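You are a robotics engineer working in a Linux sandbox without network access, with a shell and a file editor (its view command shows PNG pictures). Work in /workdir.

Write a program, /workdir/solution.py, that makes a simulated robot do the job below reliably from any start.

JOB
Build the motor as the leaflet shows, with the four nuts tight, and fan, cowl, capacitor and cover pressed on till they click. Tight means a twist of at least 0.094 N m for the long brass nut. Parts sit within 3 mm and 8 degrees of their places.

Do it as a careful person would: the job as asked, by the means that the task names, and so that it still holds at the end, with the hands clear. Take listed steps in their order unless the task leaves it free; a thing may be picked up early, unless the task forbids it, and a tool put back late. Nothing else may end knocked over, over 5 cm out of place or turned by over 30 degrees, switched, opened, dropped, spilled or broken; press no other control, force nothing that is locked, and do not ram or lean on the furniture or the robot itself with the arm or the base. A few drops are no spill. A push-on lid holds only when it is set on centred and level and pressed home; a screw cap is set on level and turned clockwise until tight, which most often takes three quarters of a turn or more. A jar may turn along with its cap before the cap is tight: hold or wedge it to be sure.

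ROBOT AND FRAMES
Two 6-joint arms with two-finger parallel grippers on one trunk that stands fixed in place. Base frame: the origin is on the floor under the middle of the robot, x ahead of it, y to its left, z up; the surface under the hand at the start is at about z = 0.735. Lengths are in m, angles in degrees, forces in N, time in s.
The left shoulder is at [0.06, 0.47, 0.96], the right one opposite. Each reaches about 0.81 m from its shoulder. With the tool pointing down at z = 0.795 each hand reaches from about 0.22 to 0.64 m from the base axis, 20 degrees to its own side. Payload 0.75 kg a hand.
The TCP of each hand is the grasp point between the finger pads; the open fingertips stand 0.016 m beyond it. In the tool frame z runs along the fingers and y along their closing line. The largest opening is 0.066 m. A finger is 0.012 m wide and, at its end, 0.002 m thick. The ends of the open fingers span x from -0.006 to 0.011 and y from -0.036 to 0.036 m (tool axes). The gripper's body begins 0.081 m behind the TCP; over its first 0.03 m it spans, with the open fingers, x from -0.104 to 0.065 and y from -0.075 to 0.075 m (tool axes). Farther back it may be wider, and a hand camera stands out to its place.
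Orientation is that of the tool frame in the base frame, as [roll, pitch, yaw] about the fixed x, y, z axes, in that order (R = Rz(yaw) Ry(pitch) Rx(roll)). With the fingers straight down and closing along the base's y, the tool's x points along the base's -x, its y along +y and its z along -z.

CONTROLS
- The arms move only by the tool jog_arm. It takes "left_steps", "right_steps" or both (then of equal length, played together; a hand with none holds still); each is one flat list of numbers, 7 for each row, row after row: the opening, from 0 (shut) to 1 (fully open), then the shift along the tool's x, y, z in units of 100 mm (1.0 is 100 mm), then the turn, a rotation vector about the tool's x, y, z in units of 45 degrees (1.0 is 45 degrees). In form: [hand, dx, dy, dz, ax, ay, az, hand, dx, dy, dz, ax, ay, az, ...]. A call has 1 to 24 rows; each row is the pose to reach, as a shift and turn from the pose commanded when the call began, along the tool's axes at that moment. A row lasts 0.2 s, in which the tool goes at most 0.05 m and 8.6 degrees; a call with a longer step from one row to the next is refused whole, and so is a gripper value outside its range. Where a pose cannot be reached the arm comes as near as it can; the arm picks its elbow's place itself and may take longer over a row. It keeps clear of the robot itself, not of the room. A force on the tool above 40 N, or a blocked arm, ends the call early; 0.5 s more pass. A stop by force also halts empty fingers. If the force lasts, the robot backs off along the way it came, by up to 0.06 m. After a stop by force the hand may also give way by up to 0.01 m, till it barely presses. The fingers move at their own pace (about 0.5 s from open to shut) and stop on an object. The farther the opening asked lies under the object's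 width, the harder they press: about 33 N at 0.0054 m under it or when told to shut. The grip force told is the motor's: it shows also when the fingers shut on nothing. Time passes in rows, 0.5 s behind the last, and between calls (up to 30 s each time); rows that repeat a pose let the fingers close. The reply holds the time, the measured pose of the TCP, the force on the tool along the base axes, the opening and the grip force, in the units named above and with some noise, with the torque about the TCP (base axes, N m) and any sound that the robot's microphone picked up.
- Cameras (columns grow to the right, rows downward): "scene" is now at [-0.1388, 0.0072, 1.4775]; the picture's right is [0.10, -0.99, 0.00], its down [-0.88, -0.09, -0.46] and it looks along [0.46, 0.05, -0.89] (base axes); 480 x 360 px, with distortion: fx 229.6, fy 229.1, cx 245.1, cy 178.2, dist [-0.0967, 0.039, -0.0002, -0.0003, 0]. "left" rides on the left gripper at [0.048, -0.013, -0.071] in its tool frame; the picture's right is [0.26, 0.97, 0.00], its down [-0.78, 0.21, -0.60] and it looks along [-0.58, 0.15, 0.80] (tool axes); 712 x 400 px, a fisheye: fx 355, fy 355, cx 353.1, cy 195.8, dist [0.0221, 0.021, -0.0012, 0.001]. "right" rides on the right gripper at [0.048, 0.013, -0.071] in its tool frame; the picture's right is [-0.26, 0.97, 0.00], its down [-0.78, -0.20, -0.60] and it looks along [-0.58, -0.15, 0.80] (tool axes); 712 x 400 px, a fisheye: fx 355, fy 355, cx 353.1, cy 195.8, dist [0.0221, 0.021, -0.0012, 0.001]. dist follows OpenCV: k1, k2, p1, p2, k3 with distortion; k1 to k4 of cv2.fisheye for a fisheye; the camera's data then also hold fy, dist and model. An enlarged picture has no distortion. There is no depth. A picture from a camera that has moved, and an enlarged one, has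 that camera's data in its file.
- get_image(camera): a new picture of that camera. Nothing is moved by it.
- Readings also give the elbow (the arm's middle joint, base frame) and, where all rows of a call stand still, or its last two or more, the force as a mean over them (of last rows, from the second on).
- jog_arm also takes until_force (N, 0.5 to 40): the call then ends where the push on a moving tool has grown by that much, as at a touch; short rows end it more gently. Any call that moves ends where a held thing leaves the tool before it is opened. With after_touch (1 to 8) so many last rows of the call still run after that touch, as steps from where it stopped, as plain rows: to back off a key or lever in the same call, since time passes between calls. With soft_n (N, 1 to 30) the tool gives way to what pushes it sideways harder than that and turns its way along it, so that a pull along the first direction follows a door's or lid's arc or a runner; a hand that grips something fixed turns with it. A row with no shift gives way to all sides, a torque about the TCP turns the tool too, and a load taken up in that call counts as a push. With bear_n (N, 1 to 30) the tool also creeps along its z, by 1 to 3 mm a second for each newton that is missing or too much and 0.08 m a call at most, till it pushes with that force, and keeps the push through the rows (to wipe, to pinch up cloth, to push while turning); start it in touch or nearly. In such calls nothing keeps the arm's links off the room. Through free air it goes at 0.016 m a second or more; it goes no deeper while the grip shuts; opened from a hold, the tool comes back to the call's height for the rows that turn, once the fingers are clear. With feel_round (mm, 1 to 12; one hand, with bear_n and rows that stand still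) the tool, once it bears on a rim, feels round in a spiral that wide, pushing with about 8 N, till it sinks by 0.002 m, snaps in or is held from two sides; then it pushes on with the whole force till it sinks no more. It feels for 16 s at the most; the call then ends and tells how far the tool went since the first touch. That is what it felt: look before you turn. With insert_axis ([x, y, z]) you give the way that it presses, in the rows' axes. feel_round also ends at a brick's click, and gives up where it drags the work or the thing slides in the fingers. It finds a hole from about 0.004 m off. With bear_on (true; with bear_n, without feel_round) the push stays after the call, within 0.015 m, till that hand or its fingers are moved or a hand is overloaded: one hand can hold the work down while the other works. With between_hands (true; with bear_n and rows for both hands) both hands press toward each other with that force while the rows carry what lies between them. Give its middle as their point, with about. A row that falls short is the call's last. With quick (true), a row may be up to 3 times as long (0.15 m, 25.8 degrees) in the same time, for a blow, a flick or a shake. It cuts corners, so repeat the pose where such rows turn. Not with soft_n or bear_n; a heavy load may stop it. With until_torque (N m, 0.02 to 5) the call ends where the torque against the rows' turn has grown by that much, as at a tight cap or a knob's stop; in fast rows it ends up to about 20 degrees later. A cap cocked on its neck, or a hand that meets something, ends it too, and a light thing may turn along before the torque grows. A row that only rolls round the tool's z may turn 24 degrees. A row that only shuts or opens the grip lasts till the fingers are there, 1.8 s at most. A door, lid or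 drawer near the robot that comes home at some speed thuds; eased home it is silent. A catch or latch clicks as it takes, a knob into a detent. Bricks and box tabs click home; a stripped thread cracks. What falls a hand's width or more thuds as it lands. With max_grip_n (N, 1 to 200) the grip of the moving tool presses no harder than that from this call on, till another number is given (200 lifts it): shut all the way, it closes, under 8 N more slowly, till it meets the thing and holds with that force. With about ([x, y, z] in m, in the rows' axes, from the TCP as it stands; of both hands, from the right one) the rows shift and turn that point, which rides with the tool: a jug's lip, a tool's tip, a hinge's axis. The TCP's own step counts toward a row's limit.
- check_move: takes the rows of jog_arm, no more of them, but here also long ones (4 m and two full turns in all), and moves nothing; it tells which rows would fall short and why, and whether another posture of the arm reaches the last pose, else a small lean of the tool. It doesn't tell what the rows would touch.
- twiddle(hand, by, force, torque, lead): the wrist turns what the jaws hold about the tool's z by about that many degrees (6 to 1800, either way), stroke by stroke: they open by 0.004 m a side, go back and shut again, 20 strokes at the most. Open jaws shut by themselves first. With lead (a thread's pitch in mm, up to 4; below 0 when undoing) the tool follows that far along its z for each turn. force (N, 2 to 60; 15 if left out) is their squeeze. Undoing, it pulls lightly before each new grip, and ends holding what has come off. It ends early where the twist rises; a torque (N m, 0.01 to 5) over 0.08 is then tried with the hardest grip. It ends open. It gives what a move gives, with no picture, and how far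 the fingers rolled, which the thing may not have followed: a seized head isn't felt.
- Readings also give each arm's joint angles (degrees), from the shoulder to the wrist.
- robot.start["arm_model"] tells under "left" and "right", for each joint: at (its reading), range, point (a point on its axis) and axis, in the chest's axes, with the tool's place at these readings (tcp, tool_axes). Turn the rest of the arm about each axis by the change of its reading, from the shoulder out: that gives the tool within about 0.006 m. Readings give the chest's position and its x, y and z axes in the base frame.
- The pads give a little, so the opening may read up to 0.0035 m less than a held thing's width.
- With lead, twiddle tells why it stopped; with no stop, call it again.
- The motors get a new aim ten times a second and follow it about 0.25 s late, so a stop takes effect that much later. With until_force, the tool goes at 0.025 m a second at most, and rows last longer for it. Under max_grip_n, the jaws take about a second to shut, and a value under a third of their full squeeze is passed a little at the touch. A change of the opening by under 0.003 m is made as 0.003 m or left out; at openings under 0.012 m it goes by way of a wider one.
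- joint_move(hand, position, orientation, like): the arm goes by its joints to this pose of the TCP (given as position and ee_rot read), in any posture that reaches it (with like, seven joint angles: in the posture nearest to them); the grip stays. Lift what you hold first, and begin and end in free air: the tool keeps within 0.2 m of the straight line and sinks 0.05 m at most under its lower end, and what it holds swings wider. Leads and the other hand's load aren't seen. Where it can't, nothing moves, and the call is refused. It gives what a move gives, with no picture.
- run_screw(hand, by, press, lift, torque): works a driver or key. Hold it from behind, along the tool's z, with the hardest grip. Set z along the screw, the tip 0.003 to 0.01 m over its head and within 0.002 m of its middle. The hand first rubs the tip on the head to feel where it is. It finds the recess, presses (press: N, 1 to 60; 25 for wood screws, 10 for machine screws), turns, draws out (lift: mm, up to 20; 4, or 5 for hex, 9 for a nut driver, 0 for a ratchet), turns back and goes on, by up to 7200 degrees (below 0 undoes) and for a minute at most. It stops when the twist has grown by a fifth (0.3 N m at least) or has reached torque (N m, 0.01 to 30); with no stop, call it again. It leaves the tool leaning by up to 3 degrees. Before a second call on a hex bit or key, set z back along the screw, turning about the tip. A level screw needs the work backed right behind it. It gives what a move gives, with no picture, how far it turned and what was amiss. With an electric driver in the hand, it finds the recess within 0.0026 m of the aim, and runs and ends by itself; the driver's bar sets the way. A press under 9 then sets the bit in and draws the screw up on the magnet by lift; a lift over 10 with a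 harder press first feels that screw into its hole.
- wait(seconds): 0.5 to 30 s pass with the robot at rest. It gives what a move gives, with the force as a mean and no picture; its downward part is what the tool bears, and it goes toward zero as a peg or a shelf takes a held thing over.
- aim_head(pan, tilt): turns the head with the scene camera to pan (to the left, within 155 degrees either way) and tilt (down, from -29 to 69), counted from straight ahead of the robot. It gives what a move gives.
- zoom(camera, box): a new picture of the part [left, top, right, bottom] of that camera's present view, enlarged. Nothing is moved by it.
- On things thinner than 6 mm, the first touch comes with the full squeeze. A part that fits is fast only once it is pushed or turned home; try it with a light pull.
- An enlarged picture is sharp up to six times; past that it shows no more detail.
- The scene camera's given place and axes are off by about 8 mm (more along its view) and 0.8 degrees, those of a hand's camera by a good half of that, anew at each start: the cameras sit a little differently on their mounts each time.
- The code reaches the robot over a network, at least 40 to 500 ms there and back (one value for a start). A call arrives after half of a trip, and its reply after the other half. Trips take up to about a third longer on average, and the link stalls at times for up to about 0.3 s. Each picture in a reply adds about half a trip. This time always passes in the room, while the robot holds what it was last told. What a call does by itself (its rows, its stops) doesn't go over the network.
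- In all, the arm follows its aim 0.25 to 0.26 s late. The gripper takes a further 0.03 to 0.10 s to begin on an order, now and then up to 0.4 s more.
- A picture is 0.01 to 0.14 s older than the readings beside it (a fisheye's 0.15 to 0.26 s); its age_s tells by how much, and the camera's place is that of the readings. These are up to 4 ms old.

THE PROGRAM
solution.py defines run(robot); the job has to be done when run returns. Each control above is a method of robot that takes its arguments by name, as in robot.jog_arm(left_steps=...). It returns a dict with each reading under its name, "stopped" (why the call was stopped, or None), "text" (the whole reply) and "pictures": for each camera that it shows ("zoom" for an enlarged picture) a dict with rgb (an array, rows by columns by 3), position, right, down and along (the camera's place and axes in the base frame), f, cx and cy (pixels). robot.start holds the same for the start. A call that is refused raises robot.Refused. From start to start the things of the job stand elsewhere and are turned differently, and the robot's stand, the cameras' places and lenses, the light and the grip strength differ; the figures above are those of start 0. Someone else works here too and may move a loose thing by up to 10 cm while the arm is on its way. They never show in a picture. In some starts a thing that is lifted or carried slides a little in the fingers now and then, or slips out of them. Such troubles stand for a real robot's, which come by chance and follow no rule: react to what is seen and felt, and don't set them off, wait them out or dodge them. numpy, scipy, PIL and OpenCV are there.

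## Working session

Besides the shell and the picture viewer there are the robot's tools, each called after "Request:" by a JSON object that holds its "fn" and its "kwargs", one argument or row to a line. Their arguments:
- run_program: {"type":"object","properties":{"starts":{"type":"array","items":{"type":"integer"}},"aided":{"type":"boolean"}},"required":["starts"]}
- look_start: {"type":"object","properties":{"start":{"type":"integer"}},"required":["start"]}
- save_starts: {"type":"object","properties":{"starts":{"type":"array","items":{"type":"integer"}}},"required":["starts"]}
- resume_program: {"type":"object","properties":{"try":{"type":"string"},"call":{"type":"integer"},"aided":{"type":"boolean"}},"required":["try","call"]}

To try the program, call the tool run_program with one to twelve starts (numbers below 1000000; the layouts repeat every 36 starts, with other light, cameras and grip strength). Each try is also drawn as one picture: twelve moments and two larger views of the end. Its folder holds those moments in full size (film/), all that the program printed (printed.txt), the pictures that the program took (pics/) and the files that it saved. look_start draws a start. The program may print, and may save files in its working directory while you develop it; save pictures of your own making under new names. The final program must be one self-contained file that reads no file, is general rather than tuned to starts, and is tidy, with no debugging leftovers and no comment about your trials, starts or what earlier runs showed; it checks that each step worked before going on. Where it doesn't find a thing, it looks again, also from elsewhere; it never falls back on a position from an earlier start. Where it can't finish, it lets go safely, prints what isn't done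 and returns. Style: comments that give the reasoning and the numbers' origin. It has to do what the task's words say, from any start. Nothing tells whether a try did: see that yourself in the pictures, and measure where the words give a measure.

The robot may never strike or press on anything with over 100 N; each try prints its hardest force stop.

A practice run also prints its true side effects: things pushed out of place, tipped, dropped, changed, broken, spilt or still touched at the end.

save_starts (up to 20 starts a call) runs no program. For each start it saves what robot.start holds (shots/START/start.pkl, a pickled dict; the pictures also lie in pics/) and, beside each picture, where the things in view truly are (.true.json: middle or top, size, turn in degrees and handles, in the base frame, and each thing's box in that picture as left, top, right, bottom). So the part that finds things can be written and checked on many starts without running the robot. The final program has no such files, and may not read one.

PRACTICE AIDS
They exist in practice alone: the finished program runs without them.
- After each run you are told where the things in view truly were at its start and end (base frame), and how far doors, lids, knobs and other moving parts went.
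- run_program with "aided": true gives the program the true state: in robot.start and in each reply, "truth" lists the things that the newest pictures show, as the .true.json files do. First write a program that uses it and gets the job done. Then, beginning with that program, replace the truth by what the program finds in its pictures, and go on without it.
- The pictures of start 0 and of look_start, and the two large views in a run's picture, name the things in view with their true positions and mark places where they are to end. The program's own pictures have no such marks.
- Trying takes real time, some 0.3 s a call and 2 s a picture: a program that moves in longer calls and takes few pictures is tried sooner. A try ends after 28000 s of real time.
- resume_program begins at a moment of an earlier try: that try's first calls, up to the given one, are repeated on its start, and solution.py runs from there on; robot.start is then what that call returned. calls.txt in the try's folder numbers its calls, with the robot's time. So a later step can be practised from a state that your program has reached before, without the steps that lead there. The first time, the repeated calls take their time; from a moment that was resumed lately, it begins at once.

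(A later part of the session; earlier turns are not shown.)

```bash
cd /workdir && cat src/m8_look.py src/m6_find.py
```

```text
# ---------------------------------------------------------------- moving and looking about the bench

FINE = np.array([2, 1.5, 1, 0.7, 0.5, 0.4]) * MM  # how far edges are sought, round by round
WIDE = np.r_[4 * MM, 3 * MM, FINE]
AREA = Kind("patch of the bench", Shape().ring(30, 0).ring(60, 0).ring(90, 0), None, 140, 0, 0, [])


def departure(kind, A, B):
    """How far apart a part's axis lies in two poses."""
    ends = np.outer([0, max(kind.height, kind.radius)], UP)
    return np.linalg.norm(apply(A, ends) - apply(B, ends), axis=1).max()


class Workshop:
    """Both arms and all cameras at the bench."""

    def __init__(self, robot):
        self.link = Link(robot)
        self.arms = [Arm(self.link, side) for side in ("left", "right")]
        for arm in self.arms:
            arm.jump(rest_joints(arm.side))
        self.head = Head(self.link)
        for arm in self.arms:
            calibrate(arm, self.head.stand)
        left, right = (apply(arm.geometry.foot, SHOULDER[arm.side]) for arm in self.arms)
        R = rot_z(np.arctan2(right[0] - left[0], left[1] - right[1]))
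        self.bench = Bench(pose((left + right - R @ (SHOULDER["left"] + SHOULDER["right"])) / 2, R))
        self.sought = [Part(kind, pose(np.array(at) * MM)) for kind, at in NESTS]  # parts that may be at these places
        self.doubted = set()  # kinds of part that were not where the head camera saw them
        self.looked_from = {}  # for patches of the bench, the eye's place at the last search there
        self.eyes = []  # the arms whose cameras have the work in view

    def other(self, arm):
        return self.arms[1] if arm is self.arms[0] else self.arms[0]

    def by_reach(self, point):
        return sorted(self.arms, key=lambda arm: np.linalg.norm(apply(arm.geometry.foot, SHOULDER[arm.side]) - point))

    @staticmethod
    def bulk(arm):
        """Points on a hand and its load, in the tool frame."""
        return np.vstack([hand_points(arm.width)] + ([apply(arm.held, arm.load.kind.hull)] if arm.load else []))

    def withdraw(self, arm, points):
        """Draw a hand out of a tight spot, slowly and straight: upward, or else along its fingers."""
        start, options = arm.tool, []

        def room(shift):
            return self.bench.room(apply(shifted(start, shift), points), [arm.load])

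        if room(0) > 7 * MM:
            return
        for way in (UP, unit(UP - start[:3, 2]), -start[:3, 2]):
            rooms = [room(10 * MM * way)]
            while rooms[-1] < 12 * MM and len(rooms) < 15:
                rooms.append(room(10 * MM * (len(rooms) + 1) * way))
            options.append((min(rooms), 10 * MM * len(rooms) * way))
            if min(rooms) > min(room(0), 2 * MM) - 1 * MM:
                break
        arm.glide(shifted(start, max(options, key=lambda option: option[0])[1]), 8 * MM)

    def shape_hand(self, arm, width):
        """Open or shut an empty hand, once there is room for that."""
        if abs(arm.opening * arm.JAWS - width) > 1 * MM:
            self.withdraw(arm, np.vstack([hand_points(w) for w in np.linspace(arm.width, width, 4)]))
            arm.set_jaws(width)

    def move(self, arm, q):
        self.eyes = [eye for eye in self.eyes if eye is not arm]
        self.withdraw(arm, self.bulk(arm))
        vias = route(self.bench, arm, q, self.bulk(arm), [arm.load])
        for via in vias:
            arm.swing(via, hold=2 * (via is vias[-1]))
        if arm.load:
            arm.load.pose = arm.tool @ arm.held

    def park(self, arm):
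        rest = rest_joints(arm.side)
        if np.abs(arm.q - rest).max() > 6 * DEG:
            self.move(arm, rest)
        if not arm.in_step:
            arm.jump(rest)
        if not arm.load:
            self.shape_hand(arm, arm.JAWS)

    def meets_other(self, arm, q):
        """Would the arm pass close by the other one on its way to the joint angles q?"""
        there = arm_points(self.other(arm))
        return min(apart(arm_points(arm, a), there) for a in np.linspace(arm.q, q, 8)[1:]) < 45 * MM

    def view(self, arm, at, size):
        view, other = arm.look(at, size), self.other(arm)
        view.blockers.append((hand_solids(other.width), other.tool))
        return view

    def survey(self):
        """Find the loose parts anew: with the head camera, then whatever that misses with the hands' cameras."""
        bench = self.bench
        for arm in self.arms:
            self.park(arm)
        placed = [part for part in bench.parts if part.fitted or any(part is arm.load for arm in self.arms)]
        believed = [part for part in bench.parts if part not in placed] + self.sought
        bench.parts = list(placed)
        hints = Search(bench, self.head.views()).run(believed, 0.45)
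        doubtful = [part for part in bench.parts if part not in placed and part.kind in self.doubted]
        bench.parts = [part for part in bench.parts if part not in doubtful]
        areas = [Part(AREA, pose(np.array([x, y, 0]) * MM)) for y in (330, 110, -110, -330) for x in (-100, 80)]
        lost = [part.middle for part in believed if bench.missing(part.kind) and part not in bench.parts]
        areas.sort(key=lambda area: min([np.linalg.norm(area.middle - middle) for middle in lost], default=0))
        targets = doubtful + hints + areas
        try:
            while targets and any(map(bench.missing, KIT)):
                bench.ceiling = max(kind.height for kind in KIT if bench.missing(kind))
                target = targets.pop(0)
                if target.kind is AREA:
                    targets[:0] = self.search_at(target)[:2]
                elif bench.missing(target.kind) and all(np.linalg.norm(target.middle - part.middle) > 8 * MM for part in bench.parts):
                    self.search_at(target)
        finally:
            bench.ceiling = TABLE
            self.sought = [part for part in believed if bench.missing(part.kind) and part not in bench.parts]
        print("survey: missing", [kind.name for kind in KIT if bench.missing(kind)], [(p.kind.name[:5], (p.pose[:3, 3] / MM).round().astype(int).tolist(), round(tilt_of(p.pose) / DEG)) for p in bench.loose()])  # DEV

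    def search_at(self, target):
        """Look for missing parts about a target, from another side than the last time; returns the doubtful finds."""
        patch = (target.kind, *np.round(target.middle[:2] / 0.05))
        for arm in self.by_reach(target.middle):
            q = None if arm.load else viewpoint(self.bench, arm, target, beside=self.looked_from.get(patch))
            if q is not None:
                self.park(self.other(arm))
                self.shape_hand(arm, arm.JAWS)
                self.move(arm, q)
                view = self.view(arm, target.middle, max(0.14, 2 * target.kind.size + 0.06))
                self.looked_from[patch] = view.camera[:3, 3]
                self.link.robot.note("view", camera=view.camera, tool=view.tool, width=arm.width, kind=target.kind.name, T=target.pose)  # DEV
                print("  search", target.kind.name, target.middle / MM)  # DEV
                return Search(self.bench, [view], close=True).run([] if target.kind is AREA else [target], 0.4)
        return []

    def locate(self, arm, part):
        """Measure a loose part's pose from close by."""
        kind, before = part.kind, part.pose
        view = self.view(arm, part.middle, 2 * kind.size + 0.05)
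        view.blockers += self.bench.solids([part]) + [(TRAY_SHAPE, np.eye(4))]
        self.link.robot.note("view", camera=view.camera, tool=view.tool, width=arm.width, kind=kind.name, T=before)  # DEV

        def best_of(guesses, handicap):
            fitted = [refine(view, kind, T, WIDE[1:]) for T in slide(view, kind, guesses, 14 * MM, 0.7 * MM)[:4]]
            return max([(agree - handicap, T) for T, agree in fitted], key=lambda found: found[0], default=(0, before))

        found = [best_of([before @ pose(R=rot_z(a)) for a in ([0] if lies(before) else turns(kind, 2 * MM))], 0)]
        if found[0][0] < 0.72:  # it may rest in another way than was thought, or be propped on something
            pixel = view.project(part.middle)
            found += [best_of(resting_poses(kind, view, pixel, 14 * MM, lying), 0.08) for lying in {False, kind.lies}]
            T, agree = fit([(view, kind.shape)], found[0][1], doubt_for(kind, before, spread(4, 3, 8, 8)), WIDE)
            found.append((agree - 0.12, T))
        if max(agree for agree, _ in found) < 0.55 and not kind.lies:
            found.append(best_of(propped_poses(kind, view, view.project(part.middle)), 0.12))
        agree, T = max(found, key=lambda option: option[0])
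        print("   locate", [round(a, 2) for a, _ in found], d6(difference(T, before)), "at", T[:3, 3] / MM, "tilt %.1f" % (tilt_of(T) / DEG))  # DEV
        self.link.robot.note("measure", cameras=[view.camera], kind=kind.name, T=T, agree=agree)  # DEV
        if agree < 0.42:
            self.doubted.add(kind)
            raise Trouble(f"the {kind.name} is not where it was")
        part.pose = T

    def find_motor(self, view, doubt, reaches, but=()):
        """Where a view shows the motor against where it is thought to be, and the share of its edges that agree."""
        hands = view.blockers
        view.blockers = hands + [(part.kind.shape, part.pose) for part in self.bench.parts if not part.fitted or part in but]
        found = fit([(view, self.bench.motor(but))], np.eye(4), doubt, reaches)
        view.blockers = hands
        return found

    def track_motor(self, arm):
        view = self.view(arm, apply(self.bench.base, 60 * MM * UP), 0.22)
        X, agree = self.find_motor(view, spread(3, 0.3, 0.1, 2), WIDE)
        print("   track %.2f" % agree, d6(difference(X, np.eye(4))), "base", self.bench.base[:2, 3] / MM)  # DEV
        if agree > 0.42 and (np.linalg.norm(X[:2, 3]) > 0.8 * MM or abs(yaw_of(X)) > 0.5 * DEG):
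            self.bench.shift_motor(pose(X[:3, 3] * [1, 1, 0], rot_z(yaw_of(X))))

    def watch(self, arm, part, poses):
        """Bring the free hand's camera to see a part from another side than the arm's own, clear of the arm at these poses."""
        other = self.other(arm)
        busy = np.vstack([arm_points(arm)] + [arm_points(arm, arm.geometry.joints(T)) for T in poses])
        q = viewpoint(self.bench, other, part, [(hand_solids(arm.width), poses[0])], busy, (poses[0] @ arm.eye)[:3, 3])
        if q is None or self.meets_other(other, q):
            self.park(other)
        if q is not None and np.abs(q - other.q).max() > 4 * DEG:
            self.shape_hand(other, other.JAWS)
            self.move(other, q)
        self.eyes = [arm] if q is None else [arm, other]

    def gather_round(self, part):
        """Bring the cameras of both empty hands to a part on the motor."""
        for arm in self.by_reach(part.middle):
            q = viewpoint(self.bench, arm, part)
            if q is not None:
                self.park(self.other(arm))
                self.move(arm, q)
                self.track_motor(arm)
                return self.watch(arm, part, [arm.tool])
        raise Trouble(f"no hand can look at the {part.kind.name}")

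    def views_of(self, part, eyes, at_motor=True):
        """Enlarged pictures of a part. At the motor, each camera's pose is corrected by what it shows of that."""
        views = [self.view(eye, part.middle, 2 * max(part.kind.size + 12 * MM, 32 * MM)) for eye in eyes]
        for view, eye in zip(views, eyes):
            self.link.robot.note("view", camera=view.camera, tool=view.tool, width=eye.width, kind=part.kind.name, T=part.pose)  # DEV
            if at_motor:
                X, agree = self.find_motor(view, spread(0.6, 0.6, 0.12, 0.12), FINE[1:], [part])
                crept, better = self.find_motor(view, spread(2.5, 0.6, 0.12, 1), WIDE, [part])
                print("    align %.2f %.2f" % (agree, better), (apply(X, part.middle) - part.middle) / MM, (apply(crept, part.middle) - part.middle) / MM)  # DEV
                if max(agree, better - 0.06) > 0.5:
                    view.camera = inverse(crept if better - 0.06 > agree else X) @ view.camera
            view.blockers += self.bench.solids([part])
        return views

    def measure(self, part, views, doubt, guesses):
        """The pose that fits views best, of those near the guesses, and the share of the part's edges that agree.

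        Parallel edges can mimic each other, so the pose that was expected gets the benefit of a small doubt.
        """
        kind, items = part.kind, [(view, part.kind.shape) for view in views]
        fits = [fit(items, T, doubt_for(kind, T, doubt), FINE) for T in guesses]
        T, agree = max(fits, key=lambda found: found[1] - min(0.06, 20 * departure(kind, found[0], part.pose)))
        print("   measure %.2f" % agree, d6(difference(T, part.pose)), "at", apply(inverse(self.bench.base), T[:3, 3]) / MM, "tilt %.1f" % (tilt_of(T) / DEG))  # DEV
        self.link.robot.note("measure", cameras=[v.camera for v in views], kind=kind.name, T=T, agree=agree)  # DEV
        return T, agree
# ---------------------------------------------------------------- finding loose parts

def spread(across, up, tilt, turn):
    return np.array([across * MM, across * MM, up * MM, tilt * DEG, tilt * DEG, turn * DEG])


def turns(kind, step):
    """Turns about its axis that cover all looks of a part, `step` metres apart at its rim."""
    period = 2 * np.pi / kind.fold if kind.fold else 0
    return np.linspace(0, period, 1 + int(period * kind.radius / step), endpoint=False)


def set_down(kind, R, at, level):
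    """The pose in which a part, turned by R, has its middle over `at` and its lowest point at `level`."""
    middle = R @ kind.middle
    return pose([at[0] - middle[0], at[1] - middle[1], level - (kind.hull @ R[2]).min() * (R[2, 2] < 0.999)], R)


def on_side(kind, heading):
    """Lying with its top toward `heading`; a hexagon lies on a flat."""
    return rot_z(heading) @ rot_y(np.pi / 2) @ rot_z(np.pi / 2)


def resting_poses(kind, view, pixel, reach, lying):
    """The ways in which a part seen within `reach` metres of a pixel may rest there."""
    attitudes = ([on_side(kind, a * DEG) for a in range(0, 180 if kind is NUT else 360, 10)] if lying
                 else [rot_z(a) for a in turns(kind, 4 * MM)])
    poses = []
    for level, margin in ((0, reach), (TABLE, -reach)):
        at = view.on_level(pixel, level + (kind.radius if lying else kind.height / 2))[0]
        if floor_under(at, margin) == level:
            poses += [set_down(kind, R, at, level) for R in attitudes]
    # A wide part that stands over the tray's edge tips outward till its rim meets the table.
    at = view.on_level(pixel, TABLE / 3 + kind.height / 2)[0]
    beyond = np.r_[at[:2] - np.array(TRAY[1]) * MM, np.array(TRAY[0]) * MM - at[:2]]
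    if not lying and kind.radius > 20 * MM and -reach < beyond.max() < kind.size + reach:
        hinge = rot_z(beyond.argmax() * np.pi / 2) @ [0, 1, 0]
        for tilt, R in itertools.product(np.array([14, 22, 30]) * DEG, attitudes):
            R = rot(hinge * tilt) @ R
            poses.append(set_down(kind, R, at, TABLE))
    return poses


def propped_poses(kind, view, pixel):
    """The ways in which a fallen part at a pixel may be propped up on a holder or on another part."""
    poses = []
    for tilt, toward, spin in itertools.product((15, 30, 45), range(0, 360, 30), turns(kind, 12 * MM)):
        R = rot(rot_z(toward * DEG) @ [0, tilt * DEG, 0]) @ rot_z(spin)
        middle = apply(set_down(kind, R, (0, 0), 0), kind.middle)
        poses.append(set_down(kind, R, view.on_level(pixel, middle[2])[0], 0))
    return poses


def leans(T):
    return 5 * DEG < tilt_of(T) < 60 * DEG


def rests(kind, T):
    """Could a part stay at T: not in the tray, and not hanging beside it?"""
    hull = apply(T, kind.hull)
    if (hull[:, 2] - floor_under(hull, -3 * MM)).min() < (-6 if leans(T) else -3) * MM:
        return False
    return hull[:, 2].min() < TABLE + 4 * MM or floor_under(apply(T, kind.middle), 4 * MM) == 0


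def slid_to_floor(view, kind, T):
    """A leaning part, moved along the line of sight till its lowest point is on the table or the tray."""
    hull, sight = apply(T, kind.hull), T[:3, 3] - view.camera[:3, 3]
    lowest = hull[hull[:, 2].argmin()]
    return shifted(T, sight * (floor_under(lowest, -8 * MM) + 1 * MM - lowest[2]) / sight[2])


def doubt_for(kind, T, doubt):
    """A round part's turn about its own axis cannot be seen, so a fit has to leave it alone."""
    return doubt if kind.fold or lies(T) else np.r_[doubt[:5], 1e-4]


def refine(view, kind, T, reaches):
    """Fit a resting part to one view: only a leaning one may change its tilt and height."""
    return fit([(view, kind.shape)], T, doubt_for(kind, T, spread(4, 3, 6, 8) if leans(T) else spread(4, 0.3, 0.4, 8)), reaches)


def likeness(view, kind, wood):
    """0 to 1 for each pixel: has it the colour of this kind of part?"""
    light = 2 * np.log(view.smooth(1.5)) - wood
    red, blue, tolerance, _ = kind.colour
    like = np.exp(-((light[..., 0] - light[..., 1] - red) ** 2 + (light[..., 2] - light[..., 1] - blue) ** 2) / (2 * tolerance ** 2))
    return like * (light[..., 1] < -0.5) if kind.colour is BLACK else like


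def pixel_grid(view, step=4):
    height, width = view.rgb.shape[:2]
    return np.stack(np.meshgrid(np.arange(step // 2, width, step), np.arange(step // 2, height, step)), -1)


def judge(view, kind, T, wood):
    """0 to 1: how well a view bears out the edges and the colour of a part at T."""
    P, uv, normal = view.outline(kind.shape, T)
    eye = apply(inverse(T), view.camera[:3, 3])
    if not rests(kind, T) or len(P) < 0.3 * (~kind.shape.hides(kind.shape.outline(eye)[0], eye, 0.1 * MM)).sum():
        return 0.0
    scale = view.pixels_per_metre(P.mean(0))
    pixels = np.random.default_rng(0).uniform(uv.min(0) - 8 * MM * scale, uv.max(0) + 8 * MM * scale, (800, 2))
    pixels = pixels[view.contains(pixels) & ~view.blocked(view.on_level(pixels, P[:, 2].mean()))]
    behind, like = apply(inverse(T), view.on_level(pixels, 2 * TABLE)), sample(likeness(view, kind, wood), pixels)
    inside, around = kind.shape.hides(behind, eye, 0.3 * MM), ~kind.shape.hides(behind, eye, -2.5 * MM)
    # The colour has to end where the part ends: the leaflet, too, is grey and full of edges.
    contrast = like[inside].sum() / max(inside.sum(), 1) - 2 * np.percentile(np.r_[like[around], 0], 70)
    return view.edge_fit(uv, normal, 1.0).mean() * np.clip(contrast / kind.colour[3], 0, 1)


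def slide(view, kind, guesses, reach, grain):
    """The guessed poses, each slid to where it fits a view best; the best first."""
    slid = [seek(view, kind.shape, [T], reach, grain) for T in guesses]
    return [T for T, _ in sorted(slid, key=lambda found: -found[1])]


def examine(view, kind, guesses, reach, wood):
    """The pose near the guessed ones that a view bears out best, as its score and the pose."""
    slid = [T for T in slide(view, kind, guesses, reach, np.clip(kind.size / 15, 0.7 * MM, 2 * MM)) if leans(T) or rests(kind, T)]
    fitted = [refine(view, kind, T, np.array([2.5, 2, 1.5, 1, 1]) * MM)[0] for T in slid[:6]]
    fitted = [slid_to_floor(view, kind, T) if leans(T) else T for T in fitted]
    return max([(judge(view, kind, T, wood), T) for T in fitted], key=lambda found: found[0], default=(0, None))


class Search:
    """A search for the parts whose places are unknown, in views of one camera. Those that are found join the bench."""

    def __init__(self, bench, views, close=False):
        self.bench, self.views, self.close = bench, views, close
        self.floors, self.free, wood, anything = [], [], [], []
        for view in views:
            view.blockers += bench.solids() + bench.fixed[1:]
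            grid = pixel_grid(view).reshape(-1, 2)
            floor = view.on_level(grid, 0)
            self.floors.append(floor)
            self.free.append(~view.blocked(floor, -2.5 * MM) & (floor_under(floor, 0.14) == 0)
                             & (floor[:, 0] > TABLE_FRONT) & (floor[:, 0] < LEAFLET))
            view.blockers.append((TRAY_SHAPE, np.eye(4)))
            anything.append(view.tone[grid[:, 1], grid[:, 0]])
            wood.append(anything[-1][self.free[-1] & (floor_under(floor) == 0)])
        self.wood = 2 * np.log(np.median(np.vstack(wood if sum(map(len, wood)) > 30 else anything), axis=0))

    def seeds(self, kind):
        """The best-seen patches of the kind's colour, as views and pixels."""
        found = []
        for view, floor, clear in zip(self.views, self.floors, self.free):
            grid = pixel_grid(view)
            if clear.any():
                radius = min(kind.size, 1.3 * kind.radius) * view.pixels_per_metre(np.median(floor[clear], axis=0)) / 4
                like = likeness(view, kind, self.wood)[grid[..., 1], grid[..., 0]] * clear.reshape(grid.shape[:2])
                mass = cv2.GaussianBlur(like.astype(np.float32), (0, 0), 0.6 * radius, borderType=cv2.BORDER_CONSTANT)
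                mass -= cv2.GaussianBlur(like.astype(np.float32), (0, 0), 2 * radius)
                for row, column in np.argwhere((mass == cv2.dilate(mass, np.ones((5, 5)))) & (mass > kind.colour[3] / 5)):
                    aside = np.abs(grid[row, column] / view.rgb.shape[1::-1] - 0.5).max()
                    found.append((mass[row, column] * (1 - aside), view, grid[row, column]))
        kept = []
        for _, view, pixel in sorted(found, key=lambda seed: -seed[0]):
            at = view.on_level(pixel, kind.height / 2)[0]
            if all(np.linalg.norm(at - other) > max(kind.size, 15 * MM) for *_, other in kept):
                kept.append((view, pixel, at))
        return [seed[:2] for seed in kept[:self.bench.missing(kind) + 5]]

    def at_seed(self, kind, view, pixel):
        reach = max(9 * MM, 0.6 * kind.size)
        found = (0, None)
        # The rarer a way of resting, the better it has to fit.
        for likely, handicap, poses in ((True, 0, lambda: resting_poses(kind, view, pixel, reach, False)),
                                        (kind.lies, 0.05, lambda: resting_poses(kind, view, pixel, reach, True)),
                                        (self.close and not kind.lies, 0.08, lambda: propped_poses(kind, view, pixel))):
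            if likely and found[0] < 0.55:
                score, T = examine(view, kind, poses(), reach, self.wood)
                found = (score - handicap, T) if score - handicap > found[0] else found
        return found

    def confirm(self, part):
        """The score of a part where it is believed to be; its pose changes only if that is clearly off."""
        score, T = max([examine(view, part.kind, [part.pose], 5 * MM, self.wood) for view in self.views
                        if view.contains(view.project(part.middle))[0]], key=lambda found: found[0], default=(0, None))
        if score > 0.25 and np.linalg.norm(apply(T, part.kind.middle) - part.middle) > 3 * MM:
            part.pose = T
        return score

    def admit(self, part):
        if self.bench.missing(part.kind) and self.bench.room(part.middle[None], floor=False) > 0:
            self.bench.parts.append(part)
            back = inverse(part.pose)
            for view, floor, free in zip(self.views, self.floors, self.free):
                view.blockers.append((part.kind.shape, part.pose))
                free &= ~part.kind.shape.hides(apply(back, floor), apply(back, view.camera[:3, 3]), -2.5 * MM)

    def run(self, believed, enough):
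        """Admit what scores `enough`, or a little less where it was believed to be; returns the doubtful finds."""
        hints = []
        # Big parts come before small ones, as what has been found explains its patch of colour.
        for kind in KIT:
            for part in believed:
                if part.kind is kind:
                    part.score = self.confirm(part)
                    self.admit(part) if part.score > enough - 0.12 else hints.append(part)
            finds = [self.at_seed(kind, *seed) for seed in self.seeds(kind)] if self.bench.missing(kind) else []
            for score, T in sorted(finds, key=lambda found: -found[0]):
                if score > 0.15:
                    part = Part(kind, T)
                    part.score = score  # DEV
                    self.admit(part) if score > enough else hints.append(part)
        return hints
```

```bash
cd /workdir && cat src/m9_a_fit.py
```

```text
# ---------------------------------------------------------------- taking parts up and putting them in

HOVER = 28 * MM  # how far above its work a hand waits and looks


class Fitter(Workshop):
    """Takes parts up and puts them in. A hand's `plan` tells how it holds its load and where that is to go."""

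    def inspect(self, arm, part, T=None):
        """Look at a part; if there is room, from just where the tool will go in to take it at T."""
        roomy = T is not None and self.bench.room(apply(backed(T, LOOK_FROM), hand_points(arm.JAWS))) > 8 * MM
        q = arm.posture(backed(T, LOOK_FROM)) if roomy else viewpoint(self.bench, arm, part)
        if q is None:
            raise Trouble(f"the {arm.side} hand cannot look at the {part.kind.name}")
        self.park(self.other(arm))
        self.shape_hand(arm, arm.JAWS)
        self.move(arm, q)
        self.locate(arm, part)

    def grip(self, plan, T, way):
        """Close the hand on a part, with the tool at T, coming from the direction `way`."""
        arm, part, grasp = plan.arm, plan.part, plan.grasp
        # While the jaws shut, the hand creeps on by about a millimetre.
        arm.close_in(shifted(T, 0.9 * MM * way), grasp.pad, way, 1.1 * MM, depth_counts=1)
        if 0 < grasp.height < 1 * MM:  # for a thin ring on the tray, the fingertips have to be right down
            arm.bear(grasp.pad, 2)
        arm.set_jaws(0, max_grip_n=part.kind.squeeze)
        print("   grip", d6(difference(inverse(T) @ arm.tool, np.eye(4))), "width %.1f force %.1f" % (arm.width / MM, arm.reading("finger_force")))  # DEV
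        if abs(arm.width - grasp.width) > 4 * MM:
            raise Trouble(f"the fingers missed the {part.kind.name}")
        slip = inverse(arm.tool) @ T
        slip[1, 3] -= apply(slip, grasp.pad)[1]  # the jaws centre it between them
        arm.load, arm.plan, arm.held, arm.gripped = part, plan, slip @ inverse(grasp.tool), arm.width

    def take(self, plan):
        arm, grasp = plan.arm, plan.grasp
        T = plan.pick
        way = UP if plan.from_above else -T[:3, 2]
        self.park(self.other(arm))
        self.shape_hand(arm, grasp.wide)
        if np.linalg.norm(apply(arm.tool, grasp.pad) - apply(T, grasp.pad) - 40 * MM * way) > 15 * MM or arm.tool[:3, 1] @ T[:3, 1] < 0.98:
            self.move(arm, arm.posture(shifted(T, 30 * MM * way)))
        self.grip(plan, T, way)
        T = arm.tool
        if plan.drag.any():
            arm.glide(shifted(T, 12 * MM * UP), 6 * MM)
            arm.glide(shifted(T, plan.drag + 15 * MM * UP), 10 * MM)
        arm.glide(shifted(T, plan.drag + 30 * MM * UP), 6 * MM, hold=1)

    def sight_load(self, plan, at_motor=True):
        """Measure how the load sits in the fingers; returns how far that is from what was thought."""
        arm, part, kind = plan.arm, plan.part, plan.part.kind
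        expected = part.pose = arm.tool @ arm.held
        views, doubt = self.views_of(part, self.eyes if at_motor else [arm], at_motor), spread(1.5, 1.5, 2, 2)
        slid = [seek(view, kind.shape, [expected], 7 * MM, 0.6 * MM, level=False)[0] for view in views]
        T, agree = self.measure(part, views, doubt, [expected] + slid)
        if agree < 0.6:  # it may have swung about the line between the pads
            pad = arm.tool @ pose(plan.grasp.pad)
            swung = [pad @ pose(R=rot_y(a * DEG)) @ inverse(pad) @ expected for a in range(-45, 46, 5)]
            T, agree = self.measure(part, views, doubt, [T] + [seek(view, kind.shape, swung, 10 * MM, 0.6 * MM, level=False)[0] for view in views])
        if agree > 0.35:
            part.pose, arm.held = T, inverse(arm.tool) @ T
        plan.grasp = copy.copy(plan.grasp)
        plan.grasp.tool = inverse(arm.held)
        return departure(kind, part.pose, expected)

    def plan_load(self, arm, goal, afresh=False):
        """Where to take the load, as it truly sits in the fingers: where it was to go if possible, else to a free spot."""
        old, part = arm.plan, arm.load
        moved = self.sight_load(old, at_motor=False)

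        def plan_to(target):
            return plan_placing(self.bench, arm, part, old.grasp, target)

        plan = Plan(np.inf) if afresh else plan_to(old.goal) or (old if moved < 3 * MM else Plan(np.inf))
        for onward in (goal if goal and goal.kind is part.kind else None, None):
            plan = plan or plan_via_spot(self.bench, self.arms, part, onward, plan_to)
        arm.plan = plan or plan_putting_down(self.bench, arm, old.grasp)
        return arm.plan

    def fetch(self, goal, afresh):
        """Get a part for a goal into a hand in such a way that it can be put there; returns the plan for that.

        With `afresh`, a part that is already held is set down and taken anew.
        """
        seen, good_enough = [], 8
        for _ in range(16):
            for arm in self.arms:
                if arm.load:
                    plan = self.plan_load(arm, goal, afresh)
                    print("  carry", describe(plan))  # DEV
                    if plan.goal is goal:
                        return plan
                    self.set_aside(plan)
                    seen, good_enough = [], good_enough + 4
            parts, afresh = self.bench.loose(goal.kind), False
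            plan = (plan_job(self.bench, self.arms, [part for part, _ in seen[-1:] if part in parts], goal, good_enough)
                    or plan_job(self.bench, self.arms, parts, goal, good_enough))
            if plan: print("  plan t=%.0f" % self.link.readings["time_s"], describe(plan))  # DEV
            unseen = [part for part in parts if all(part is not other for other, _ in seen)]
            if (plan.part, plan.arm) in seen:
                self.take(plan)
            elif plan:
                self.inspect(plan.arm, plan.part, None if plan.from_above else plan.pick)
                seen.append((plan.part, plan.arm))
            elif unseen:  # that there is no grasp may be due to a badly known pose
                seen.append((unseen[0], self.by_reach(unseen[0].middle)[0]))
                self.inspect(*seen[-1][::-1])
            else:
                break
        raise Trouble(f"no {goal.kind.name} is to be {'had' if self.bench.loose(goal.kind) else 'seen'}")

    def height(self, plan):
        """The height of the part's foot, going by the hand."""
        return (apply(plan.arm.tool, plan.grasp.pad) - apply(plan.tool(0), plan.grasp.pad))[2]

    def sink(self, plan, T, floor):
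        """Go straight down from T, where a fine approach has ended, till the part's foot is at the height `floor` or
        the hand is held up; returns whether it got there."""
        arm = plan.arm
        top = now = self.height(plan)
        gone, free = 0.0, arm.borne
        while now - floor > 0.6 * MM:
            # The arm gives about 1 mm for 1.7 N, so 6 mm at a time cannot build up much force unnoticed.
            step = np.clip(now - floor + 0.5 * MM, 2 * MM, 6 * MM)
            arm.run_along(T, -UP, np.linspace(gone, gone + step, 4) / MM)
            gone, before, now = gone + step, now, self.height(plan)
            print("    sink", apply(inverse(self.bench.base) @ arm.tool @ inverse(plan.grasp.tool), np.zeros(3)) / MM, "short %.1f" % ((gone - top + now) / MM), arm.reading("contact_force"))  # DEV
            free = min(free, arm.borne)
            if before - now > 0.6 * step:
                top = now + gone
            elif gone - (top - now) > (3 if arm.borne > free + 4 else 6.5) * MM:
                return False
        return True

    def let_go(self, plan):
        arm = plan.arm
        arm.load = None
        arm.set_jaws(plan.grasp.loose)
        self.link.call("wait", seconds=0.5)
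        arm.glide(shifted(arm.tool, 25 * MM * UP), 6 * MM, hold=1)

    def set_aside(self, plan):
        arm, spot = plan.arm, plan.goal
        self.park(self.other(arm))
        self.move(arm, arm.posture(plan.tool(spot.clear)))
        self.sight_load(plan, at_motor=False)
        T = plan.tool(4 * MM)
        arm.close_in(T, plan.grasp.pad, within=3 * MM)
        self.sink(plan, T, -2 * MM)
        arm.bear(plan.grasp.pad, 0)
        plan.part.pose = spot.rest(plan.R)
        self.let_go(plan)

    def bring(self, plan, z, sweep=0.0):
        """Take the hand to a little above where it has its part at the height z, and the other hand's camera to watch."""
        arm, part, goal = plan.arm, plan.part, plan.goal
        above = plan.tool(max(goal.clear, z + HOVER))
        q = arm.posture(above)
        if self.meets_other(arm, q) or self.meets_other(arm, arm.posture(plan.tool(z, sweep))):
            self.park(self.other(arm))
        self.move(arm, q)
        self.track_motor(arm)
        if goal.clear > z + HOVER + 8 * MM:
            arm.glide(plan.tool(z + HOVER), 8 * MM)
        if arm.load:
            part.pose = goal.pose(z, plan.R)
        self.watch(arm, part, [plan.tool(z), plan.tool(z, sweep), plan.tool(goal.home, sweep / 2), above])

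    def lean_of(self, goal):
        """How far the top of the part at a goal stands beside its place."""
        if goal is None or self.gap(goal) is None:
            return np.zeros(3)
        return (apply(goal.part.pose, goal.kind.height * UP) - goal.pose(0)[:3, 3]) * [1, 1, 0]

    def lower(self, plan):
        """Lower the load into its place, as far as it goes without force."""
        arm, part, goal = plan.arm, plan.part, plan.goal
        # If it is held up again and again, the aim is tried a little to each side.
        nudges = [np.array([x, y, 0]) * MM for x, y in ((0, 0), (0, 0), (1, 0), (-1, 0), (0, 1), (0, -1))]
        attitude, slid = plan.tool(0)[:3, :3], self.sight_load(plan)
        aim = self.lean_of(goal.onto)
        for attempt in range(9):
            if slid > 4 * MM or np.linalg.norm(rot_vector(plan.tool(0)[:3, :3] @ attitude.T)) > 6 * DEG:
                raise Trouble(f"the {part.kind.name} has shifted in the fingers")
            T = shifted(plan.tool(max(goal.entry + 2.5 * MM, goal.release)), aim + nudges[0])
            arm.close_in(T, arm.held[:3, 3])
            slid = self.sight_load(plan)
            if np.linalg.norm((part.pose[:3, 3] - goal.pose(0)[:3, 3] - aim - nudges[0])[:2]) > goal.within + 0.15 * attempt * MM:
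                continue
            down = self.sink(plan, T, goal.release)
            if part.kind is WASHER:  # it gives way in the fingers so easily that only the cameras can tell
                self.sight_load(plan)
                down = False
            if self.height(plan) < goal.caught or down:
                if goal.release == goal.home or not down:
                    arm.bear(plan.grasp.pad, 0)
                return
            arm.glide(plan.tool(goal.entry + HOVER), 6 * MM)
            nudges, slid, aim = nudges[1:] + nudges[:1], self.sight_load(plan), self.lean_of(goal.onto)
        raise Trouble(f"the {part.kind.name} does not go in")

    def insert(self, plan):
        part, goal = plan.part, plan.goal
        self.bring(plan, goal.entry)
        self.link.clicked = False
        try:
            self.lower(plan)
        except Trouble as trouble:
            if plan.arm.load:
                raise
            print(trouble)  # right over its place, so it may well have fallen in
        part.pose = goal.pose(np.clip(self.height(plan), goal.home, max(goal.entry, goal.release)), plan.R)
        goal.part, goal.plan, part.fitted = part, plan, True
        self.let_go(plan)

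    def gap(self, goal):
        """How far the part that has been let go at a goal stands above its place; None if it is not seen there."""
        part, kind, before = goal.part, goal.kind, goal.part.pose
        if not self.eyes:
            self.gather_round(part)
        R, top = rot_z(yaw_of(inverse(goal.site) @ before)), max(before[2, 3], goal.home) + 3 * MM
        guesses = [goal.pose(z, R @ rot_z(spin)) for z in np.linspace(goal.home, top, 2 + int((top - goal.home) / (2.5 * MM)))
                   for spin in (turns(kind, 2.5 * MM) if kind in (NUT, FAN) else [0])]
        part.pose = goal.pose((before[2, 3] + goal.home) / 2)
        views = self.views_of(part, self.eyes)
        part.pose = goal.pose(before[2, 3] if kind is NUT else goal.home)
        T, agree = self.measure(part, views, spread(0.6, 2, 3, 8), guesses)
        # The shield's bare lug looks half like a washer.
        there = (agree > (0.6 if kind is WASHER else 0.48) and np.linalg.norm((T - goal.pose(0))[:2, 3]) < 3.5 * MM
                 and T[2, 3] > goal.home - 1.5 * MM)
        part.pose = T if there else before
        return T[2, 3] - goal.home + kind.radius * max(0, tilt_of(T) - 2 * DEG) if there else None

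    def reach_for(self, goal, grasp_at, sweep=0.0):
        """Bring an empty hand to above the part that stands at a goal; returns the plan."""
        z = max(goal.part.pose[2, 3], goal.home)
        for heights in ([z, goal.home], [z]):
            plans = [plan_touch(self.bench, [arm], goal, grasp_at, heights, sweep) for arm in self.arms]
            plan = min(plans, key=lambda plan: plan.cost - 0.5 * (plan.arm in self.eyes[:1]))
            if plan:
                print("  touch t=%.0f" % self.link.readings["time_s"], describe(plan))  # DEV
                self.shape_hand(plan.arm, plan.grasp.loose)
                self.bring(plan, z, sweep)
                return plan
        raise Trouble(f"no hand can get at the {goal.kind.name} on the motor")

    def tamp(self, goal, width, most):
        """Press on a part's top with the fingertips, harder and harder, up to `most` newtons or a click."""
        plan = self.reach_for(goal, lambda lean: Tamp(goal.kind, lean, width))
        arm, pad, force = plan.arm, plan.grasp.pad, 6.0
        T = plan.tool(max(goal.part.pose[2, 3], goal.home) + 3.5 * MM)
        arm.close_in(T, pad, within=0.9 * MM)
        self.sink(plan, T, goal.home - 1 * MM)
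        for _ in range(9):
            arm.bear(pad, force)
            print("    press %.0f" % force, (apply(arm.tool, pad) - apply(plan.tool(goal.home), pad)) / MM, arm.reading("contact_force"))  # DEV
            astray = self.height(plan) < goal.home - 3 * MM or np.linalg.norm((apply(arm.tool, pad) - apply(T, pad))[:2]) > 5 * MM
            if self.link.clicked or astray or arm.borne > most - 1.5:
                break
            force = min(force + np.clip(most - arm.borne, 2, 6), most + 5)
        arm.bear(pad, 0)
        arm.glide(shifted(arm.tool, 25 * MM * UP), 6 * MM, hold=1)
        self.shape_hand(arm, max(width, 30 * MM))

    def strayed(self, goal):
        """Does a part that is not seen at its goal turn up somewhere on the bench?"""
        part, missing = goal.part, self.bench.missing(goal.kind)
        self.bench.parts.remove(part)
        try:
            self.survey()
        finally:
            if self.bench.missing(goal.kind) > missing:
                self.bench.parts.append(part)
            else:
                goal.part = None
        return goal.part is None

    def seat(self, goal):
        """See to it that the part which has been let go at a goal is home."""
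        # Push fits go home under 24 N at most, and the force reading is off by some newtons; the others only slide.
        presses = list(zip(itertools.cycle(goal.tamps), (31, 35) if goal.clicks else (12, 20)))
        while not (goal.clicks and self.link.clicked):
            gap = self.gap(goal)
            if not goal.clicks and gap is not None and gap < goal.slack:
                break
            if presses:
                width, force = presses.pop(0)
                self.tamp(goal, width * MM, force)
            elif gap is None and self.strayed(goal):
                raise Trouble(f"the {goal.kind.name} has not stayed in its place")
            elif goal.clicks or (gap or 0) > 2.6 * MM:
                goal.stuck = True
                raise Trouble(f"the {goal.kind.name} is stuck short of its place")
            else:
                break
        for done in filter(None, (goal, goal.onto)):
            z = done.part.pose[2, 3] if done.kind is NUT else done.home
            done.part.pose = done.pose(z, done.plan.R if done.fold else rot_z(yaw_of(inverse(done.site) @ done.part.pose)))

    def extract(self, goal):
        """Take a stuck part out again, the way that it went in."""
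        plan, part = goal.plan, goal.part
        arm, z, goal.stuck = plan.arm, part.pose[2, 3], False
        self.shape_hand(arm, plan.grasp.loose)
        self.bring(plan, z)
        self.grip(plan, plan.tool(z), UP)
        arm.load, free = None, arm.borne
        arm.glide(shifted(arm.tool, 6 * MM * UP), 2 * MM)
        if free - arm.borne > part.kind.weight + 8:
            arm.bear(plan.grasp.pad, 0)
            raise Trouble(f"the {goal.kind.name} does not come out with a light pull")
        arm.load, goal.part, part.fitted = part, None, False
        arm.glide(plan.tool(goal.entry + HOVER), 4 * MM)

    def free_hands(self):
        for arm in self.arms:
            if not arm.load and arm.opening == 0:
                arm.set_jaws(arm.width + 6 * MM)
                self.link.call("wait", seconds=0.5)
            self.withdraw(arm, self.bulk(arm))

    def persist(self, work):
        """Do a piece of work; after a mishap get the hands clear, look at the bench and try again."""
        for attempt in range(8):
            try:
                if attempt:
                    self.free_hands()
                    if attempt % 2 == 0 or not any(arm.load for arm in self.arms):
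                        self.survey()
                return work(attempt)
            except Trouble as trouble:
                print(f"{trouble}; trying again")
                last = trouble
        raise last

    def put_in(self, goal, attempt):
        if goal.stuck:
            self.extract(goal)
        if goal.part is None:
            self.insert(self.fetch(goal, afresh=attempt % 3 == 2))
        self.seat(goal)

    def stand_down(self):
        """Set down what is held, and draw both hands back."""
        self.free_hands()
        for arm in self.arms:
            if arm.load:
                self.set_aside(self.plan_load(arm, None, afresh=True))
        for arm in self.eyes[::-1] + self.arms:
            self.park(arm)
```

```bash
cd /workdir && cat src/m9_b_job.py exp11.py ed.py
```

```text
# ---------------------------------------------------------------- the nuts

FLAT = 60 * DEG
LEAD = 1 * MM / 6  # what a nut sinks for each flat: the M6 thread has a pitch of 1 mm


class Mechanic(Fitter):
    """Also runs the nuts down, a flat at a time: over the motor a hand has to lean, so its wrist cannot spin them."""

    def stroke(self, plan, z, sinks, steps):
        """Take a new grip on the nut at the height z and turn it on, while the hand `sinks`; returns whether it resisted.

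        A nut that resists wedges the jaws apart. For that its corners need the grip force (about 33 N) times a flat's
        length (7.45 mm): some 0.25 N m, well over the 0.094 N m that are asked for. The turn is made in several
        `steps`, so that it stops there: once past the corners, the jaws would twist the nut back.
        """
        arm = plan.arm
        path = [arm.posture(plan.tool(z - sinks * min(1, 3 * share), share * FLAT)) for share in np.linspace(0, 1, 9)]
        back = arm.aims_for(path[:plan.turned][::-1] or path[:1], path[plan.turned])
        aims = [arm.aim] + back + back[-1:] * 2
        arm.drive(aims, [plan.grasp.loose / arm.JAWS] * (len(aims) - 1) + [0], max_grip_n=NUT.squeeze)
        narrowest, plan.turned = arm.width, 0
        if not 10 * MM < narrowest < 16 * MM:
            raise Trouble("the fingers missed the nut")
        widths = [narrowest]  # DEV
        for aims in np.array_split(arm.aims_for(path[1:], path[0]), steps):
            arm.drive(aims)
            plan.turned += len(aims)
            widths.append(arm.width)  # DEV
            if arm.width > narrowest + 0.45 * MM:
                break
            narrowest = min(narrowest, arm.width)
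        print("    stroke z %.1f" % (z / MM), np.array(widths) / MM, (apply(arm.tool, plan.grasp.pad) - apply(plan.tool(z), plan.grasp.pad)) / MM, arm.reading("contact_force"), arm.reading("ft_torque"))  # DEV
        return arm.width > narrowest + 0.45 * MM

    def nut_height(self, goal, expected):
        """The height of a nut's foot as the cameras see it, or else as expected."""
        goal.part.pose = goal.pose(expected, rot_z(yaw_of(inverse(goal.site) @ goal.part.pose)))
        return expected if self.gap(goal) is None else goal.part.pose[2, 3]

    def run_down(self, goal, snug=False):
        """Turn a nut till it is tight, or if only `snug` till it is nearly down; returns how many strokes that took."""
        def wrench(lean):
            grasp = Grasp(NUT, 0, lean, 12.9 * MM, 0, NUT.grip)
            grasp.loose = grasp.width + 8 * MM  # the corners pass with 3 mm to spare on each side
            return grasp

        plan = self.reach_for(goal, wrench, FLAT)
        z, strokes, stalled = self.nut_height(goal, goal.part.pose[2, 3]), 0, 0
        plan.arm.close_in(plan.tool(z), plan.grasp.pad, within=0.8 * MM)
        tight = False
        while not tight and not (snug and z < goal.home + 0.75 * MM):
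            near = z < goal.home + 1.1 * MM and not snug
            count = 8 if near else int(np.clip(round((z - goal.home - (0.6 if snug else 0.9) * MM) / LEAD), 1, 12))
            start = z
            for _ in range(count):
                # Till the thread has caught, the hand bears on it with a few newtons.
                starting = z > goal.home + 4 * MM and (stalled or strokes < 4)
                tight = self.stroke(plan, z, 2 * MM if starting else LEAD, 4 if near or stalled else 1)
                strokes, z = strokes + 1, max(z - LEAD, goal.home)
                if tight:
                    break
            seen = self.nut_height(goal, z)
            stalled = stalled + 1 if near or seen > z + 0.6 * (start - z) + 0.3 * MM else 0
            z = seen if stalled else (z + seen) / 2
            goal.part.pose[2, 3] = z
            if z > goal.home + 2.6 * MM and (stalled > 1 or stalled and tight):
                goal.stuck = True
                raise Trouble("a nut does not run down its rod")
            tight &= z < goal.home + 2.6 * MM
            if stalled > 3 and not tight:
                raise Trouble("a nut does not get tight")
        self.let_go(plan)
        return strokes

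    def screw_on(self, goal, attempt, snug=False):
        if goal.stuck or goal.part is None or attempt:
            self.put_in(goal, attempt)
        return self.run_down(goal, snug)

    def fit_nuts(self, goals):
        """Fit the four nuts, crosswise.

        A nut that is tightened alone tips the end shield over the stator's rim. So the first one waits just above its
        washer till the opposite one is tight. Then all are gone over, till four in a row no longer turn.
        """
        first, opposite, *others = goals
        self.persist(lambda attempt: self.screw_on(first, attempt, snug=True))
        firm = 0
        for goal in [opposite, first, *others] * 4:
            strokes = self.persist(lambda attempt: self.screw_on(goal, attempt))
            print("nut done in", strokes, "strokes t=%.0f" % self.link.readings["time_s"])  # DEV
            firm = firm + 1 if strokes <= 1 else 1
            if firm == 4:
                break


# ---------------------------------------------------------------- the job

def leaflet(site):
    """The leaflet's steps after the base, each as its name and its goals. The heights follow from the parts' sizes."""
    rods = [rectangle(ROD, ROD, 0)[k][:2] for k in (0, 2, 1, 3)]
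    rotor = Goal(site, ROTOR, (0, 0), 147, 59, 17.3, 17.3, caught=45, slack=2.5, tamps=[0])
    return [
        ("wave spring", [Goal(site, SPRING, (0, 0), 147, 53, 56.5, 41.9, slack=3, tamps=[17])]),
        ("lower bearing", [Goal(site, BEARING, (0, 0), 147, 51.2, 48, 43.3, tamps=[15])]),
        ("stator", [Goal(site, STATOR, (0, 0), 147, 46.75, 41.65, 41.65, slack=2.2, tamps=[55])]),
        ("rotor", [rotor]),
        ("upper bearing", [Goal(site, BEARING, (0, 0), 172, 144, 103.3, 103.3, tamps=[15], onto=rotor)]),
        ("top end shield", [Goal(site, SHIELD, (0, 0), 165, 135, 103.6, 103.6, caught=124, fold=4, tamps=[30])]),
        # A held washer would catch in the thread, so it is let go as soon as the rod's tip is through it.
        ("washers", [Goal(site, WASHER, rod, 160, 131.9, 129.8, 119.5, within=0.6, caught=131.4, slack=2, tamps=[8.5]) for rod in rods]),
        ("nuts", [Goal(site, NUT, rod, 160, 131.9, 127.6, 121.65, slack=8, tamps=[0]) for rod in rods]),
        ("slinger ring", [Goal(site, SLINGER, (0, 0), 172, 143.5, 127.4, 127.4, slack=1.5, tamps=[12.5])]),
        ("fan", [Goal(site, FAN, (0, 0), 172, 143.5, 138, 133.2, caught=142, tamps=[0], clicks=True)]),
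        ("cowl", [Goal(site, COWL, (0, 0), 172, 147, 121, 119.65, tamps=[20, 55], clicks=True)]),
        ("cover", [Goal(site, COVER, BOX, 64, 34, 30, 27.6, caught=31.5, fold=2, tamps=[20], clicks=True)]),
        ("capacitor", [Goal(site, CAPACITOR, CUP, 58, 27.85, 13, 7.8, tamps=[8], clicks=True)])]


def run(robot):
    try:
        mechanic = Mechanic(robot)
    except Trouble as trouble:
        print(f"Nothing is done: {trouble}.")
        return
    steps = leaflet(mechanic.bench.base)
    try:
        mechanic.persist(lambda attempt: attempt or mechanic.survey())
        while steps:
            goals = steps[0][1]
            if goals[0].kind is NUT:
                mechanic.fit_nuts(goals)
            else:
                for goal in goals:
                    mechanic.persist(lambda attempt: mechanic.put_in(goal, attempt))
            steps.pop(0)
    except Trouble as trouble:
        print(f"Not done: {', '.join(name for name, _ in steps)} ({trouble}).")
    try:
        mechanic.stand_down()
    except Trouble as trouble:
        print(f"The hands are not clear: {trouble}.")
class Stop(BaseException): pass
def main(robot):
    cap=globals().get('CAP',2000); nuts=globals().get('NUTS','place'); tries=globals().get('TRIES',4)
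    call=Link.call
    def capped(self,control,**k):
        if self.readings['time_s']>cap: raise Stop()
        return call(self,control,**k)
    Link.call=capped
    def persist(self, work):
        for attempt in range(tries):
            try:
                if attempt:
                    self.free_hands()
                    if attempt % 2 == 0 or not any(arm.load for arm in self.arms): self.survey()
                return work(attempt)
            except Trouble as trouble:
                say(f"  t={self.link.readings['time_s']:.0f} {trouble}"); last=trouble
        raise last
    Fitter.persist=persist
    done=[]
    try:
        m=Mechanic(robot); steps=leaflet(m.bench.base); broken=False
        m.persist(lambda attempt: attempt or m.survey())
        for name,goals in steps:
            if broken and name not in ('cover','capacitor'): continue
            print('=====',name,'t=%.0f call %d'%(m.link.readings['time_s'],len(robot.log))); robot.note('step',name=name)
            try:
                if goals[0].kind is NUT and nuts=='full': m.fit_nuts(goals)
                else:
                    for goal in goals: m.persist(lambda attempt: m.put_in(goal,attempt))
                done.append('%s %.0f'%(name.split()[-1][:4],m.link.readings['time_s']))
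            except Exception as e:
                say('FAILED',name,repr(e)); print(traceback.format_exc()); broken=broken or name in ('stator','rotor','top end shield')
                try: m.stand_down()
                except Exception as e: say('stand_down',repr(e)); print(traceback.format_exc())
            robot.save()
        m.stand_down()
    except Stop: say('time cap')
    finally: say(', '.join(done))
def sub(f,a,b,n=1):
    t=open(f).read(); assert t.count(a)>=1,(f,a); open(f,'w').write(t.replace(a,b) if n==0 else t.replace(a,b,n))
def between(f,a,b,new):
    t=open(f).read(); i=t.index(a); j=t.index(b,i) if b else len(t); open(f,'w').write(t[:i]+new+t[j:])
M1,M2,M3,M4,M5,M6,M7,M8,M9=['/workdir/src/'+x for x in ('m1_geom.py','m2_vision.py','m3_shapes.py','m4_arm.py','m5_plan.py','m6_find.py','m7_setup.py','m8_handle.py','m9_job.py')]
M8='/workdir/src/m8_look.py'; MA='/workdir/src/m9_a_fit.py'; MB='/workdir/src/m9_b_job.py'
```

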